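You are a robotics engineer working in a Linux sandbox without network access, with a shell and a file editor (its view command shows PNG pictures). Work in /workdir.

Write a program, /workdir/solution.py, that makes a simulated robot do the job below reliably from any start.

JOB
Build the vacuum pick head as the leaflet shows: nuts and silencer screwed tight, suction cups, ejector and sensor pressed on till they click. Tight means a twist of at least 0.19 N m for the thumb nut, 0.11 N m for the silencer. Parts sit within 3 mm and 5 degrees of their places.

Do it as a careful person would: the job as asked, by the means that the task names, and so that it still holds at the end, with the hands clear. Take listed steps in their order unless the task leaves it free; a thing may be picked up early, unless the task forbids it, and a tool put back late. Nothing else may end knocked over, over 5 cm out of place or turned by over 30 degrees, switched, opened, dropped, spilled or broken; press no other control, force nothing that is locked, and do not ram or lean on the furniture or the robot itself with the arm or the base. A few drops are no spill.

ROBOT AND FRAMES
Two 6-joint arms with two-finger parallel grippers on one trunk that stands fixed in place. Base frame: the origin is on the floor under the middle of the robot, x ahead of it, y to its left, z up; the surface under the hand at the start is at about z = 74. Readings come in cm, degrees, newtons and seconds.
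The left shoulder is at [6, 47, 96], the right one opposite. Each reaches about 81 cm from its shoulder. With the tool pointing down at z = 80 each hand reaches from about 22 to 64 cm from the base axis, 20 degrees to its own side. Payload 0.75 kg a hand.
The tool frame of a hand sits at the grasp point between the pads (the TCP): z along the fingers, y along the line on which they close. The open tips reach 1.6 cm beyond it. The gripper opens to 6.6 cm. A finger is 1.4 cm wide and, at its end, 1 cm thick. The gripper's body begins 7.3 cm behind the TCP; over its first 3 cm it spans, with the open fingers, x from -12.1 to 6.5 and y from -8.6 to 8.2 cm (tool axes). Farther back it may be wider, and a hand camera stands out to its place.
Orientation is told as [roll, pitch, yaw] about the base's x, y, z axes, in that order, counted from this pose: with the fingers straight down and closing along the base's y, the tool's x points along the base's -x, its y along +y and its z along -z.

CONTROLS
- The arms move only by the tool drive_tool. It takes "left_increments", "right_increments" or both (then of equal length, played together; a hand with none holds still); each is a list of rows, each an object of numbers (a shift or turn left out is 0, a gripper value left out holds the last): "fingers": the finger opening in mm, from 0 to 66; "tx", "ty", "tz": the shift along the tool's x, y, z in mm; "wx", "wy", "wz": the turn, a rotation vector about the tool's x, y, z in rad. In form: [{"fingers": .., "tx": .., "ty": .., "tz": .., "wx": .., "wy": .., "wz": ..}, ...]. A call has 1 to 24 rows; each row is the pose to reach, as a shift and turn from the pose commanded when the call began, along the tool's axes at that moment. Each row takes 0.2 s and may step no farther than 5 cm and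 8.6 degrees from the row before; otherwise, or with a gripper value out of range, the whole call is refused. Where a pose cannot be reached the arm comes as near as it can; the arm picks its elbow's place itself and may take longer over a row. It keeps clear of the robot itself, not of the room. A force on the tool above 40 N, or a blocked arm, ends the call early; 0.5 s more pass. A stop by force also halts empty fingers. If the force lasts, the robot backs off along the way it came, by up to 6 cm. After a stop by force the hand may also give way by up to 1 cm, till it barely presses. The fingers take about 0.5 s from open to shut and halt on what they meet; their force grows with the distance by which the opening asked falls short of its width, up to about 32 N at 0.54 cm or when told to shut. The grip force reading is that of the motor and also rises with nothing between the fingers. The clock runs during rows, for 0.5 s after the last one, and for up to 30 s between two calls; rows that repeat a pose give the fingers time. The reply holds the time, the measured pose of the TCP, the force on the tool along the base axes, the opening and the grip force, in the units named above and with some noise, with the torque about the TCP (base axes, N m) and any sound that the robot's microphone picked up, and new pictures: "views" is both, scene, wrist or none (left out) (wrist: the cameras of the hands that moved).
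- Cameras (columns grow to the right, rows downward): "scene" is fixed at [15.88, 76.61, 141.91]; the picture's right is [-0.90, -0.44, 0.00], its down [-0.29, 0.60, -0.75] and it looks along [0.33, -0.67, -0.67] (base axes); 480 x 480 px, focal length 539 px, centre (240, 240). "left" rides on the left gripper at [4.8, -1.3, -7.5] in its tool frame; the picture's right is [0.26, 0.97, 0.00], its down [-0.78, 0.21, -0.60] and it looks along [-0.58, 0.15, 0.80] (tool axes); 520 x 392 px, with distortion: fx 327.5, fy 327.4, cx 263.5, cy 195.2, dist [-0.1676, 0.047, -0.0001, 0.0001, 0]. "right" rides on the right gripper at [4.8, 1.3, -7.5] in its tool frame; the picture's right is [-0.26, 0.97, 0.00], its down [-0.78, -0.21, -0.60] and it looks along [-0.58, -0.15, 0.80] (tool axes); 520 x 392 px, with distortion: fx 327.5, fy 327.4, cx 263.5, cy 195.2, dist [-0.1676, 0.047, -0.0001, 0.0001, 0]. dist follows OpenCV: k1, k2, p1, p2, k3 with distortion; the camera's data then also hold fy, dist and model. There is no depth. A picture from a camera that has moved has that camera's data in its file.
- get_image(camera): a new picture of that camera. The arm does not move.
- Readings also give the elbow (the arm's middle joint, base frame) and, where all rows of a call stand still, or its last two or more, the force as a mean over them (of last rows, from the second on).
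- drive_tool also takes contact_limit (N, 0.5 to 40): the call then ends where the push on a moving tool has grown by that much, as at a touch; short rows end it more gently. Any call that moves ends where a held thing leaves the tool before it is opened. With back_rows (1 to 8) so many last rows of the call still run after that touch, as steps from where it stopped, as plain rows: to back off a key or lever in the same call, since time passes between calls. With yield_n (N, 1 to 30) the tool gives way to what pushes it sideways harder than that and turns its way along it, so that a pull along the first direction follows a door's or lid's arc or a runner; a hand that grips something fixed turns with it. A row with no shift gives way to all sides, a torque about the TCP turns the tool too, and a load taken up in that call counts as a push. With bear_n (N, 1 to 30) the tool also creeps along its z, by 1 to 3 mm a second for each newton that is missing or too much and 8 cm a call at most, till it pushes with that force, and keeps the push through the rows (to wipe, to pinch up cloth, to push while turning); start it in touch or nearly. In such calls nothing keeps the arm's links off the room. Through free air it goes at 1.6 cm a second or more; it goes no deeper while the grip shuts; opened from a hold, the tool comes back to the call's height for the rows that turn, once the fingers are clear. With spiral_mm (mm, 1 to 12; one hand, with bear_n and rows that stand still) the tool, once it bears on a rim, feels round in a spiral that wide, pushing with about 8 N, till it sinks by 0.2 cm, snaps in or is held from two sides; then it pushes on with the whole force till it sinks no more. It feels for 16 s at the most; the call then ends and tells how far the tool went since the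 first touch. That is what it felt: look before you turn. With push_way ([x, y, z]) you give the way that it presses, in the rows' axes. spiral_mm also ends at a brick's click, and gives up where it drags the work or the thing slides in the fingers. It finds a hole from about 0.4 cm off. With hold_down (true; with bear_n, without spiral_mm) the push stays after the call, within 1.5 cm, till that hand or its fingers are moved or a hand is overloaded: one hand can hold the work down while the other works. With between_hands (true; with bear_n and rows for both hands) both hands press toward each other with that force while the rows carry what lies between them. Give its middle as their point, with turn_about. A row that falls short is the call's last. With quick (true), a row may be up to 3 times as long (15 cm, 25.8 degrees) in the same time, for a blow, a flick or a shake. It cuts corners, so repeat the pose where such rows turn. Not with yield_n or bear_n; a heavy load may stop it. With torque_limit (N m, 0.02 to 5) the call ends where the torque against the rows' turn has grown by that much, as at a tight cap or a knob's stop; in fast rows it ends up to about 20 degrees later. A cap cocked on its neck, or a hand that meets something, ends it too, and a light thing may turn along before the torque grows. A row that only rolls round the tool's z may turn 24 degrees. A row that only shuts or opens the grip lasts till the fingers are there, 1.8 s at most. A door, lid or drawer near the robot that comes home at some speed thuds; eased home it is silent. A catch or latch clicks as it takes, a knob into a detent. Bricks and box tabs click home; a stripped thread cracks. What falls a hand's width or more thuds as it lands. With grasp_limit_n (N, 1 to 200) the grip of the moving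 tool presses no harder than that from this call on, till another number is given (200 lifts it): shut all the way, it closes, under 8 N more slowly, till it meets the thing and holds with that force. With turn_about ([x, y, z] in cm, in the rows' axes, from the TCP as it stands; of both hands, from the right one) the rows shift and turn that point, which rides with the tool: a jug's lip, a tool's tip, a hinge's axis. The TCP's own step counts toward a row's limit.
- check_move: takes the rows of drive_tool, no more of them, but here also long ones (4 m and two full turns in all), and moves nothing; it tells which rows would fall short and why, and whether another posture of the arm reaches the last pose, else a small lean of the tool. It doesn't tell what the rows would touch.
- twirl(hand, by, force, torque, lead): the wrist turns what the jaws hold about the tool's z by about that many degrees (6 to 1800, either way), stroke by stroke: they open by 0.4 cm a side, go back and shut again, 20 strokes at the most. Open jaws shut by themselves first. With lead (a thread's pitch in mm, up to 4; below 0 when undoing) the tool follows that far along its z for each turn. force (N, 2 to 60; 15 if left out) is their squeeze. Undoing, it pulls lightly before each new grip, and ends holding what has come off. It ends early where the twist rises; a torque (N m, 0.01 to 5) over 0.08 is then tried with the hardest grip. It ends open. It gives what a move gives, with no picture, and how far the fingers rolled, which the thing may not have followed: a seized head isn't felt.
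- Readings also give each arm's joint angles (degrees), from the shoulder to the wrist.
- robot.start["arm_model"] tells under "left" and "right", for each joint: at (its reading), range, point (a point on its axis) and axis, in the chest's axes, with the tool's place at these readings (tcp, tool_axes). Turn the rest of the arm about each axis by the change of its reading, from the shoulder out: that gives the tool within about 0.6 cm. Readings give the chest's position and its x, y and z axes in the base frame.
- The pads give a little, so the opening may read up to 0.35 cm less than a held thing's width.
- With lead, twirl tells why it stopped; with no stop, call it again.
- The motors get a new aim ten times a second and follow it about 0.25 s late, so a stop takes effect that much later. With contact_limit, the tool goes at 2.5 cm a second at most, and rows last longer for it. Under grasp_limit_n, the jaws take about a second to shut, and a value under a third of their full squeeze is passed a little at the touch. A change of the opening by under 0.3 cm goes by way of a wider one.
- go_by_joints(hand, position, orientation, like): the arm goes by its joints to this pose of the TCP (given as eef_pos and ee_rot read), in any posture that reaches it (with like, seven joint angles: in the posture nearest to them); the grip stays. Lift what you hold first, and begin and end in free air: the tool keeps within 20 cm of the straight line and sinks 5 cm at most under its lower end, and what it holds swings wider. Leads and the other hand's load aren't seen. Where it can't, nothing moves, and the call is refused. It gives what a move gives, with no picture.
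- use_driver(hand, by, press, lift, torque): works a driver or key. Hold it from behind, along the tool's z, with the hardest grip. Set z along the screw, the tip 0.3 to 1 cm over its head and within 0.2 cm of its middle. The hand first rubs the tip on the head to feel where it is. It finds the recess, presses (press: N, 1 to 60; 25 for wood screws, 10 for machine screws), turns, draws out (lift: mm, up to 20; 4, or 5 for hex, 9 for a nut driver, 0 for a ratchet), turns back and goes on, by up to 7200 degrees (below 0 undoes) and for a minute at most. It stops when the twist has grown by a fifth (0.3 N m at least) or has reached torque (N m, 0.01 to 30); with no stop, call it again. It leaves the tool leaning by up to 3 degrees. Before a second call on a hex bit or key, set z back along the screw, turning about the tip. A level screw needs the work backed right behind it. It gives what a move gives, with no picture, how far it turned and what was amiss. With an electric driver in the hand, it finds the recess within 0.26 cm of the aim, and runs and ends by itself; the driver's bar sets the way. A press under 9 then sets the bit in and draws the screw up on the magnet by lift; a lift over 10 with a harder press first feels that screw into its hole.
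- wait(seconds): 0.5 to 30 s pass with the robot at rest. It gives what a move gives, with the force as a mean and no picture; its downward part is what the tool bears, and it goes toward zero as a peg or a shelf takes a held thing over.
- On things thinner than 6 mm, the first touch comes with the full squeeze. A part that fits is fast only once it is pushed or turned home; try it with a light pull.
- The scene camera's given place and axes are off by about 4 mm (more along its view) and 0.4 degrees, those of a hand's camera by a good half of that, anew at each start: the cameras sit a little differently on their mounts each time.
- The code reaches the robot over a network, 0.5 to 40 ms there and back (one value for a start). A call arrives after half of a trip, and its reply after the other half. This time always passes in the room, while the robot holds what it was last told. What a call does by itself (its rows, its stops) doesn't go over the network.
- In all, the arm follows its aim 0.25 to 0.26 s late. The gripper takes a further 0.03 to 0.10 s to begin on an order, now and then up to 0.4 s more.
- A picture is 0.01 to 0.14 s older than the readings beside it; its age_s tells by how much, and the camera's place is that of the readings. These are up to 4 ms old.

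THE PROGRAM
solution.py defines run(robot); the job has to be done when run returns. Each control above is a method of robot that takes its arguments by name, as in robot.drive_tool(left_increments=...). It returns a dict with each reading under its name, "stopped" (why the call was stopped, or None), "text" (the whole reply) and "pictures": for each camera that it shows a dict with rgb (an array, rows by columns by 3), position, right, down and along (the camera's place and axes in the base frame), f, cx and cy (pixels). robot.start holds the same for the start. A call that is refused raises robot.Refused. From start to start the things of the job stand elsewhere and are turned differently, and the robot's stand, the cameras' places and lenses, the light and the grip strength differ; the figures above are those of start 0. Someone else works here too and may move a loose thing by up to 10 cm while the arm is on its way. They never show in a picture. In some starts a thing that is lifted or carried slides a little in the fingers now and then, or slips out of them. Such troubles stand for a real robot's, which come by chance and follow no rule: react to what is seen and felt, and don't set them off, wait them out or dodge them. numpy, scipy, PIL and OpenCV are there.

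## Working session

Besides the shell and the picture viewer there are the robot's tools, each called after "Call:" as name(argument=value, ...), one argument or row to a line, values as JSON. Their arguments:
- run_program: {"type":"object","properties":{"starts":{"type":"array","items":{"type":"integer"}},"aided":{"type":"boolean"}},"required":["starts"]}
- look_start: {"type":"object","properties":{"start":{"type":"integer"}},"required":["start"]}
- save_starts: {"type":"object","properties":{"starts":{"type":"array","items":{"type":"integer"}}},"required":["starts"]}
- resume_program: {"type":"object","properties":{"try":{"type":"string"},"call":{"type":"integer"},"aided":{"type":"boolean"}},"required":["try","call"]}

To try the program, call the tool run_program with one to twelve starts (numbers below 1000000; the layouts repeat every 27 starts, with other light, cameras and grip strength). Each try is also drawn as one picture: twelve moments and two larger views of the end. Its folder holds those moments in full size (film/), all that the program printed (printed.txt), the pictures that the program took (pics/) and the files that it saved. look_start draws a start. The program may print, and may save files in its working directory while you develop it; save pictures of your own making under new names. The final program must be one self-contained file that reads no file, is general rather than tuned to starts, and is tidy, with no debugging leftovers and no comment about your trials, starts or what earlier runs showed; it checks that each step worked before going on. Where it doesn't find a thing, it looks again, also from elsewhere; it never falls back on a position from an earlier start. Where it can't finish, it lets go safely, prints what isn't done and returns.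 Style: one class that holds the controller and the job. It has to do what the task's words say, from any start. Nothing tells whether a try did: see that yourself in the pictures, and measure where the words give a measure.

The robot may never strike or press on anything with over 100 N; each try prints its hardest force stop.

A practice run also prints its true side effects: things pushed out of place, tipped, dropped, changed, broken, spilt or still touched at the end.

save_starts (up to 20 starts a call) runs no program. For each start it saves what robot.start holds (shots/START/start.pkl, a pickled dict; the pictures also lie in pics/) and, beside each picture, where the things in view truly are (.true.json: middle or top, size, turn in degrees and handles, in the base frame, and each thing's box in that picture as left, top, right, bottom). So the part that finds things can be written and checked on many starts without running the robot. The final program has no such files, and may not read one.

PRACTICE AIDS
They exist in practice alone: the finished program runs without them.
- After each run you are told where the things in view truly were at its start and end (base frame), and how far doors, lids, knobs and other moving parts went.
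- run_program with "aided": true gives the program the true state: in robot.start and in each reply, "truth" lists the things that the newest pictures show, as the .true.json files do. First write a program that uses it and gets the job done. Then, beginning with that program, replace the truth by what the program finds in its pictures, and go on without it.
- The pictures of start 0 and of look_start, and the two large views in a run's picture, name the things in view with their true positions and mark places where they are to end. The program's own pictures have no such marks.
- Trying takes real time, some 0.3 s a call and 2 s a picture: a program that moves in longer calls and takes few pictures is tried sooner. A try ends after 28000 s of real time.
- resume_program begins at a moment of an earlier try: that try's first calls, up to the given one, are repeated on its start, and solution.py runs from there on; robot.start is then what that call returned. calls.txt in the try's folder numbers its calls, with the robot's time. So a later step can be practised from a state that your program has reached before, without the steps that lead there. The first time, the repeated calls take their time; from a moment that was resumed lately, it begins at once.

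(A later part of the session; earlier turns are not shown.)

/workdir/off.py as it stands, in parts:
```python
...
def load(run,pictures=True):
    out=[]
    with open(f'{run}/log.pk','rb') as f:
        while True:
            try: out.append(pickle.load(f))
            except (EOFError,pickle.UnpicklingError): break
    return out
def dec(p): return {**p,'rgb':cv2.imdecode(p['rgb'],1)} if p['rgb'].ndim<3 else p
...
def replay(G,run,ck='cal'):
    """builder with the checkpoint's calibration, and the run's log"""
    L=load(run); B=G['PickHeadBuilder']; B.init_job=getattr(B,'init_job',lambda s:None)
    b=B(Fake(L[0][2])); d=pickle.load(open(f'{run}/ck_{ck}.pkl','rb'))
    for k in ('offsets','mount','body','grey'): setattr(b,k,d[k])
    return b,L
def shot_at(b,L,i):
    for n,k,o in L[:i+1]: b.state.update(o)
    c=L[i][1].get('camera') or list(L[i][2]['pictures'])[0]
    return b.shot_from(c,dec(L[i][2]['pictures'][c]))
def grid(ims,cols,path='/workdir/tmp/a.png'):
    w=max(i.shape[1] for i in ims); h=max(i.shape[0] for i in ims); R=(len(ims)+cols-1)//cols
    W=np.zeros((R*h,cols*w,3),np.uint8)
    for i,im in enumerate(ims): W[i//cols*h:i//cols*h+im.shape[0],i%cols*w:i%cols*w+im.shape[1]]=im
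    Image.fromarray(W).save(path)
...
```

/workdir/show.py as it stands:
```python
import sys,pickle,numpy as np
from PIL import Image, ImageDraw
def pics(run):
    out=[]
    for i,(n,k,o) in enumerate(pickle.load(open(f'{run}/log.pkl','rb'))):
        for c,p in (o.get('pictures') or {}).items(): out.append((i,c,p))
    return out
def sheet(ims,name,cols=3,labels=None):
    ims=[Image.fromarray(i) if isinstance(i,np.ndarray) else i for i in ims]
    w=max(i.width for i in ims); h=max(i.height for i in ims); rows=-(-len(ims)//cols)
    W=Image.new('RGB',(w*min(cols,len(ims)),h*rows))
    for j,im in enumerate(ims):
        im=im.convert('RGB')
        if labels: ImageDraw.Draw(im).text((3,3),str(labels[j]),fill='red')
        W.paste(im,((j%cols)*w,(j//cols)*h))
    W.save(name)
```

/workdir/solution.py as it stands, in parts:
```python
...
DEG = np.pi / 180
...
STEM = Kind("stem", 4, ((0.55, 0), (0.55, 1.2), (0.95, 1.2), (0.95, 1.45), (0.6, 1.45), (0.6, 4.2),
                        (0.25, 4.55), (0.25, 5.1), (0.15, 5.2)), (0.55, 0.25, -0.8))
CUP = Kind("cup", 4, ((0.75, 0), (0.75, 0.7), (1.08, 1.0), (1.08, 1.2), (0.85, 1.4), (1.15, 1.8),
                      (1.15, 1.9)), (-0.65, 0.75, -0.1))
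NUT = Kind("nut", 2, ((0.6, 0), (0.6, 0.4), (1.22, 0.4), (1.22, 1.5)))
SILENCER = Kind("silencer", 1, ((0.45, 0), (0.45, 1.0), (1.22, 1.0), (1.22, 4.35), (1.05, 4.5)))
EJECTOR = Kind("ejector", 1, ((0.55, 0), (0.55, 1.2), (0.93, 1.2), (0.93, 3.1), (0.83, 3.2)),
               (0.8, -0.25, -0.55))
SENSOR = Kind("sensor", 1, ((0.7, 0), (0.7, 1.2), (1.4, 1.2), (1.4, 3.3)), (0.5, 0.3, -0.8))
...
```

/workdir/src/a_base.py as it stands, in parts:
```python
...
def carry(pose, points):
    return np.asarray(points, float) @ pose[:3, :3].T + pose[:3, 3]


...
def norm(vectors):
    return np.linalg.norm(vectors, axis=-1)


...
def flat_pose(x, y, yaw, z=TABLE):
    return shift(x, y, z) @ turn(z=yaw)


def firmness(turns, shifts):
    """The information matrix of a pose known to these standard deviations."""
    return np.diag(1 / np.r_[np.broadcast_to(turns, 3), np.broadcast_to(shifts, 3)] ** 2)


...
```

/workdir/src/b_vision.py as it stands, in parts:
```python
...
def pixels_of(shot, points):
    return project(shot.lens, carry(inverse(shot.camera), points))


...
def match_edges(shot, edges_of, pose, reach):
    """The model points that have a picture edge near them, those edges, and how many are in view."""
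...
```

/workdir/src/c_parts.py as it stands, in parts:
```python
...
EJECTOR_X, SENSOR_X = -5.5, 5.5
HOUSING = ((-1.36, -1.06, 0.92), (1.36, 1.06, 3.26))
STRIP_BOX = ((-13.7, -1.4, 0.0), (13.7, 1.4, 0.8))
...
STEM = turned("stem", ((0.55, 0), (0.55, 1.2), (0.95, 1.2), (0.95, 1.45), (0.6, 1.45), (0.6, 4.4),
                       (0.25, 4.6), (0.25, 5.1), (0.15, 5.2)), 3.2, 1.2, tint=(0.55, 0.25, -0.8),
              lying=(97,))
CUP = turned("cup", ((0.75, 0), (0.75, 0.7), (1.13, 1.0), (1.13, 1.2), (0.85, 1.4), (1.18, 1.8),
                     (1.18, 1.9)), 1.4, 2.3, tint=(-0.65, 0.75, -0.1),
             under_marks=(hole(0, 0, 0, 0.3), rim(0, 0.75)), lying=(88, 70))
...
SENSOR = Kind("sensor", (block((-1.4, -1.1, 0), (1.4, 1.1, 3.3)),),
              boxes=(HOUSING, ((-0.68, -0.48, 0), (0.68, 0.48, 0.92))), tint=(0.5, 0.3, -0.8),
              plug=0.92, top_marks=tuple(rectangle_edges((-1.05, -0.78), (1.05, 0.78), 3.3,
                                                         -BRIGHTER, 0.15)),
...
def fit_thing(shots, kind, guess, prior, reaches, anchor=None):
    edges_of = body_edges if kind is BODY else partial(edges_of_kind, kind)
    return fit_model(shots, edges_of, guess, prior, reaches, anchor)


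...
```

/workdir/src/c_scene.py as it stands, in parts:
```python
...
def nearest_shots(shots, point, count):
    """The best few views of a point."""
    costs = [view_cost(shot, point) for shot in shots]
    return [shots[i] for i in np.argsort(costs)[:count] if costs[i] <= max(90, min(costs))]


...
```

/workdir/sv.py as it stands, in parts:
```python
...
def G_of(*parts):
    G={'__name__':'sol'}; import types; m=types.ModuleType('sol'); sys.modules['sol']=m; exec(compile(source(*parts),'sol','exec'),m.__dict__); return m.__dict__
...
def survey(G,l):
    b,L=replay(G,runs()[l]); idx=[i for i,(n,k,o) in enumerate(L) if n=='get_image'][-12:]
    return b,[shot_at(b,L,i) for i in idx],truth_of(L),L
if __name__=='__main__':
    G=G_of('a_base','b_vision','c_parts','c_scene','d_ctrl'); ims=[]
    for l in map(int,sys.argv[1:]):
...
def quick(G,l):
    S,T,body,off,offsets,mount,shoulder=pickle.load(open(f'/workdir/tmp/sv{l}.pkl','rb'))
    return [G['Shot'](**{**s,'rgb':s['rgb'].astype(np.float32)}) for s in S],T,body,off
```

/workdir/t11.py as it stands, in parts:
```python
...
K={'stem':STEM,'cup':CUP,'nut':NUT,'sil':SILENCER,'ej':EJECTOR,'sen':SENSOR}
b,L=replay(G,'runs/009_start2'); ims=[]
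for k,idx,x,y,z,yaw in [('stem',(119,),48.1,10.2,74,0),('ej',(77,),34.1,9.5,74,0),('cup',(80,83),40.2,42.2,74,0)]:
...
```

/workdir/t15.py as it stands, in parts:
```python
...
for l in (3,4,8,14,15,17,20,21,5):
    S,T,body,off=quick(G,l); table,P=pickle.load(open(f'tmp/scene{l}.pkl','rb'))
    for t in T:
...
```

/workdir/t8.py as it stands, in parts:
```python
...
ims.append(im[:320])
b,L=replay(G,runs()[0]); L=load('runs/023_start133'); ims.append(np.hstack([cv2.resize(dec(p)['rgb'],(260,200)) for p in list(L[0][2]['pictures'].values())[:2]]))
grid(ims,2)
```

View /workdir/tmp/a.png

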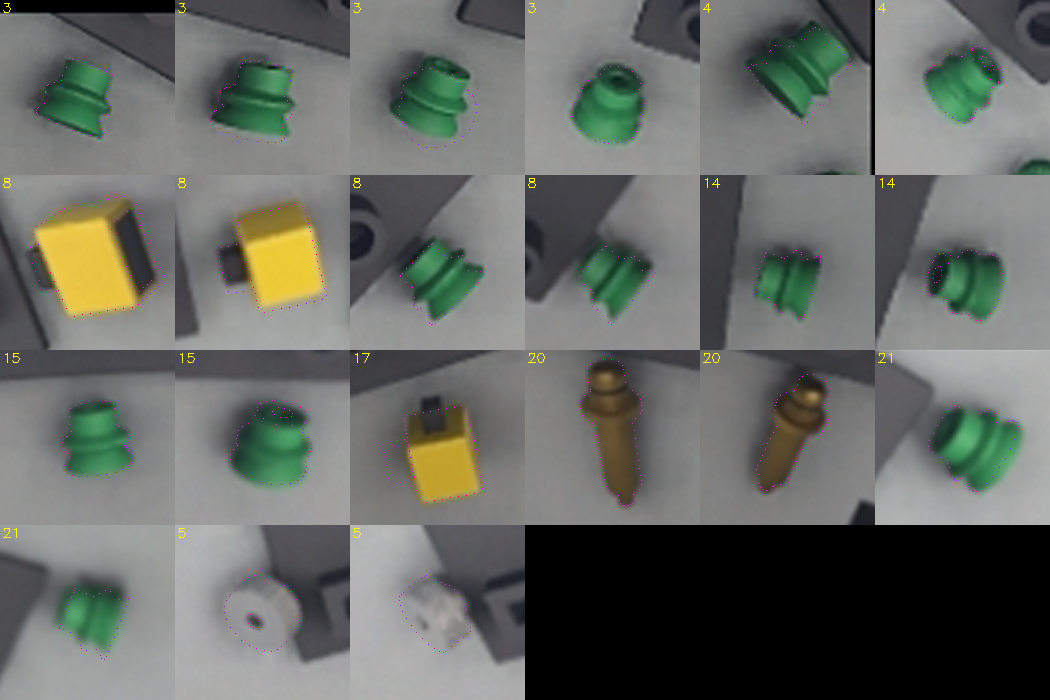

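```bash
cd /workdir && cat > t16.py <<'EOF'
from sv import *
G=G_of('a_base','b_vision','c_parts','c_scene','d_ctrl'); globals().update({k:v for k,v in G.items() if k[0]!='_'})
cv2.setNumThreads(1)
K={k.name:k for k in (STEM,CUP,NUT,SILENCER,EJECTOR,SENSOR)}; C={'cup':[],'stem':[],'sensor':[]}
for l in (3,4,8,14,15,17,20,21):
    S,T,body,off=quick(G,l); table,P=pickle.load(open(f'tmp/scene{l}.pkl','rb'))
    for t in T:
        if t['tilt']>35:
            c=t['centre']+off; n,p,m=min([x for x in P if x[0] in K],key=lambda x:norm(x[1][:3,3]-c))
            if p[2,2]<.9:
                for s in nearest_shots(S,c,3): C[n].append((s,p))
b,L=replay(G,'runs/009_start2')
for k,idx,x,y,z in [('stem',(119,128),48.7,10.0,74),('cup',(80,83),40.8,42.1,74)]:
    for i in idx: C[k].append((shot_at(b,L,i),flat_pose(x,y,0,z)))
def cost(kind,cases,keep=False):
    tot=[]
    for i,(s,p) in enumerate(cases):
        f=fit_thing([s],kind,p,firmness(6*DEG if p[2,2]<.9 else .2*DEG,.3 ),(3,2),anchor=p)
        q,fo,n,iv=match_edges(s,partial(edges_of_kind,kind),f.pose,3); m=((fo-pixels_of(s,carry(f.pose,q)))*n).sum(1)
        tot.append(np.exp(-m**2/.8).sum()/max(iv,1))
    return np.mean(tot)
def opt(make,x,cases,steps=(.1,.05,.03)):
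    x=np.array(x); best=cost(make(x),cases); print('start',best)
    for st in steps:
        for rep in range(2):
            for i in range(len(x)):
                for d in (st,-st):
                    y=x.copy(); y[i]+=d; c=cost(make(y),cases)
                    if c>best: best,x=c,y; break
    print(best,x)
if sys.argv[1]=='cup': opt(lambda x:replace(CUP,profile=((x[0],0),(x[0],x[1]),(x[2],x[3]),(x[4],x[5]),(1.18,x[6]),(1.18,1.9))),[.72,.65,1.05,.85,.8,1.15,1.8],C['cup'])
else:
    opt(lambda x:replace(STEM,profile=((x[0],0),(x[0],1.2),(.95,1.2),(.95,x[1]),(x[2],x[1]),(x[2],x[3]),(x[4],x[5]),(x[4],5.1),(.15,5.2))),[.55,1.45,.6,4.4,.25,4.6],C['stem'])
    opt(lambda x:replace(SENSOR,boxes=(((-x[3],-x[4],x[2]),(x[3],x[4],3.26)),((-x[0],-x[1],0),(x[0],x[1],x[2])))),[.6,.4,.92,1.36,1.06],C['sensor'])
EOF
python3 t16.py cup & python3 t16.py x; wait
```

```text
start 0.5464062930886378
0.5677785890424534 [0.55 1.55 0.6  4.4  0.45 4.7 ]
start 0.7069225220554238
0.7683763628413391 [0.55 0.37 1.02 1.31 1.01]
start 0.617924834096411
0.704160092742496 [0.8  0.65 1.15 1.   0.9  1.25 1.9 ]
```

```bash
cd /workdir && python3 - <<'EOF'
s=open('src/c_parts.py').read()
s=s.replace('''((0.75, 0), (0.75, 0.7), (1.13, 1.0), (1.13, 1.2), (0.85, 1.4), (1.18, 1.8),
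                     (1.18, 1.9))''','''((0.78, 0), (0.78, 0.65), (1.12, 0.97), (0.88, 1.24), (1.18, 1.85),
                     (1.18, 1.9))''').replace("(0.25, 4.6), (0.25, 5.1)","(0.32, 4.7), (0.3, 5.1)").replace("((-1.36, -1.06, 0.92), (1.36, 1.06, 3.26))","((-1.35, -1.05, 0.97), (1.35, 1.05, 3.26))").replace("((-0.68, -0.48, 0), (0.68, 0.48, 0.92))","((-0.58, -0.39, 0), (0.58, 0.39, 0.97))").replace("plug=0.92","plug=0.97")
open('src/c_parts.py','w').write(s)
EOF
for r in 023_start131 023_start134 022_start118 023_start133; do cut -c1-220 runs/$r/notes.txt | grep -v SURVEY | head -7; done
cat > t17.py <<'EOF'
from off import *
ims=[]
for r in ('023_start131','023_start134'):
    L=load('runs/'+r); print({tuple(t['centre']+[t['yaw']]) for n,k,o in L for t in o.get('truth') or [] if 'body' in t['name']})
    idx=[i for i,(n,k,o) in enumerate(L) if n=='get_image'][:-12]; print(idx)
    for i in idx:
        im=cv2.resize(dec(list(L[i][2]['pictures'].values())[0])['rgb'],None,fx=.33,fy=.33,interpolation=cv2.INTER_AREA); cv2.putText(im,str(i)+L[i][1]['camera'][0],(3,12),0,.4,(255,255,0)); ims.append(im)
L=load('runs/023_start133')
for p in L[0][2]['pictures'].values(): ims.append(cv2.resize(dec(p)['rgb'],(172,129),interpolation=cv2.INTER_AREA))
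grid(ims,6)
EOF
python3 t17.py
```

```text
[2] body [40.2  4. ] -138.0 {'scene': array([117.02, 122.39, 127.73]), 'right': array([136.41, 138.5 , 140.22]), 'left': array([119.32, 128.13, 131.14])}
[52] ok True body [42.78  2.02] -135.99029629263168 [([42.1, 1.7, 76.4], -137.0)]
[52] mis [ 9.13 11.34  2.02  1.68  1.11  2.07  1.37  1.02  1.38  1.33  1.8   1.    2.68  1.46] [219, 319, 386, 396, 317, 441, 364, 432, 407, 410, 425, 405, 314, 338]
[52] left 8 [ 2.53  0.05 -0.38 -4.8   1.08 -2.54] [-0.16  0.34  0.2 ] [-0.08 -0.18 -0.15]
[52] right 9 [-0.08 -0.1  -0.33  1.43 -2.09 -1.36] [ 0.09 -0.23  0.02] [ 0.02 -0.11 -0.  ]
[79] CHECKPOINT cal call 79
[79] real 198 s, cpu 15 s
[2] body [56.6  7.6] -90.00000000000001 {'scene': array([145.11, 137.35, 132.26]), 'right': array([133.78, 126.02, 120.17]), 'left': array([146.52, 140.27, 135.26])}
[43] ok True body [58.49  7.67] -93.04115170996425 [([57.7, 8.6, 76.4], -92.0)]
[43] mis [40.76  7.46  1.88  0.99  1.08  1.22  0.58  0.83  0.81  0.79  1.32  0.76  0.68  1.07] [325, 291, 370, 412, 407, 411, 436, 415, 382, 409, 406, 392, 308, 394]
[43] left 8 [-1.54  0.22 -0.7   1.47 -3.66  0.26] [-0.16 -0.09 -0.03] [-0.11 -0.15 -0.13]
[43] right 7 [-1.13  0.08 -0.53  0.04  1.37 -1.46] [0.   0.34 0.03] [-0.02  0.28 -0.41]
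[69] CHECKPOINT cal call 69
[69] real 173 s, cpu 11 s
[2] body [45.4  2.4] -90.00000000000001 {'scene': array([223.26, 171.48, 143.6 ]), 'right': array([154.4 , 146.01, 137.84]), 'left': array([171.82, 160.51, 150.42])}
[42] ok True body [45.72  2.84] -90.2691507197281 [([45.5, 2.1, 76.4], -91.0)]
[42] mis [5.32 2.47 2.52 2.33 1.89 2.07 2.91 1.11 1.41 1.71 0.95 2.3  1.23 1.12] [358, 401, 405, 433, 434, 375, 308, 426, 400, 450, 425, 430, 304, 391]
[42] left 7 [-0.24  0.25 -0.11  3.55  1.54  4.64] [0.13 0.01 0.11] [ 0.02  0.09 -0.25]
[42] right 10 [ 2.45  0.57 -0.82 -4.01 -2.45 -3.58] [ 0.19 -0.18  0.12] [0.   0.29 0.1 ]
[68] CHECKPOINT cal call 68
[68] real 164 s, cpu 14 s
[2] Traceback (most recent call last):
  File "solution.py", line 983, in run
    try: _run(_Recorder(robot))
         ~~~~^^^^^^^^^^^^^^^^^^
  File "solution.py", line 922, in run
    b.body = b.find_body(shots); note("body", b.body[:2, 3], bearing(b.body[:3, 0]) / DEG, b.grey)
                                              ~~~~~~^^^^^^^
{(42.1, 1.7, 76.4, -137.0)}
[4, 6, 8, 10, 13, 16, 21, 25, 28, 30, 32, 34, 36, 39, 44, 49, 52]
{(57.7, 8.6, 76.4, -92.0)}
[4, 8, 12, 16, 21, 23, 25, 27, 30, 32, 34, 36, 38, 41, 43]
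```

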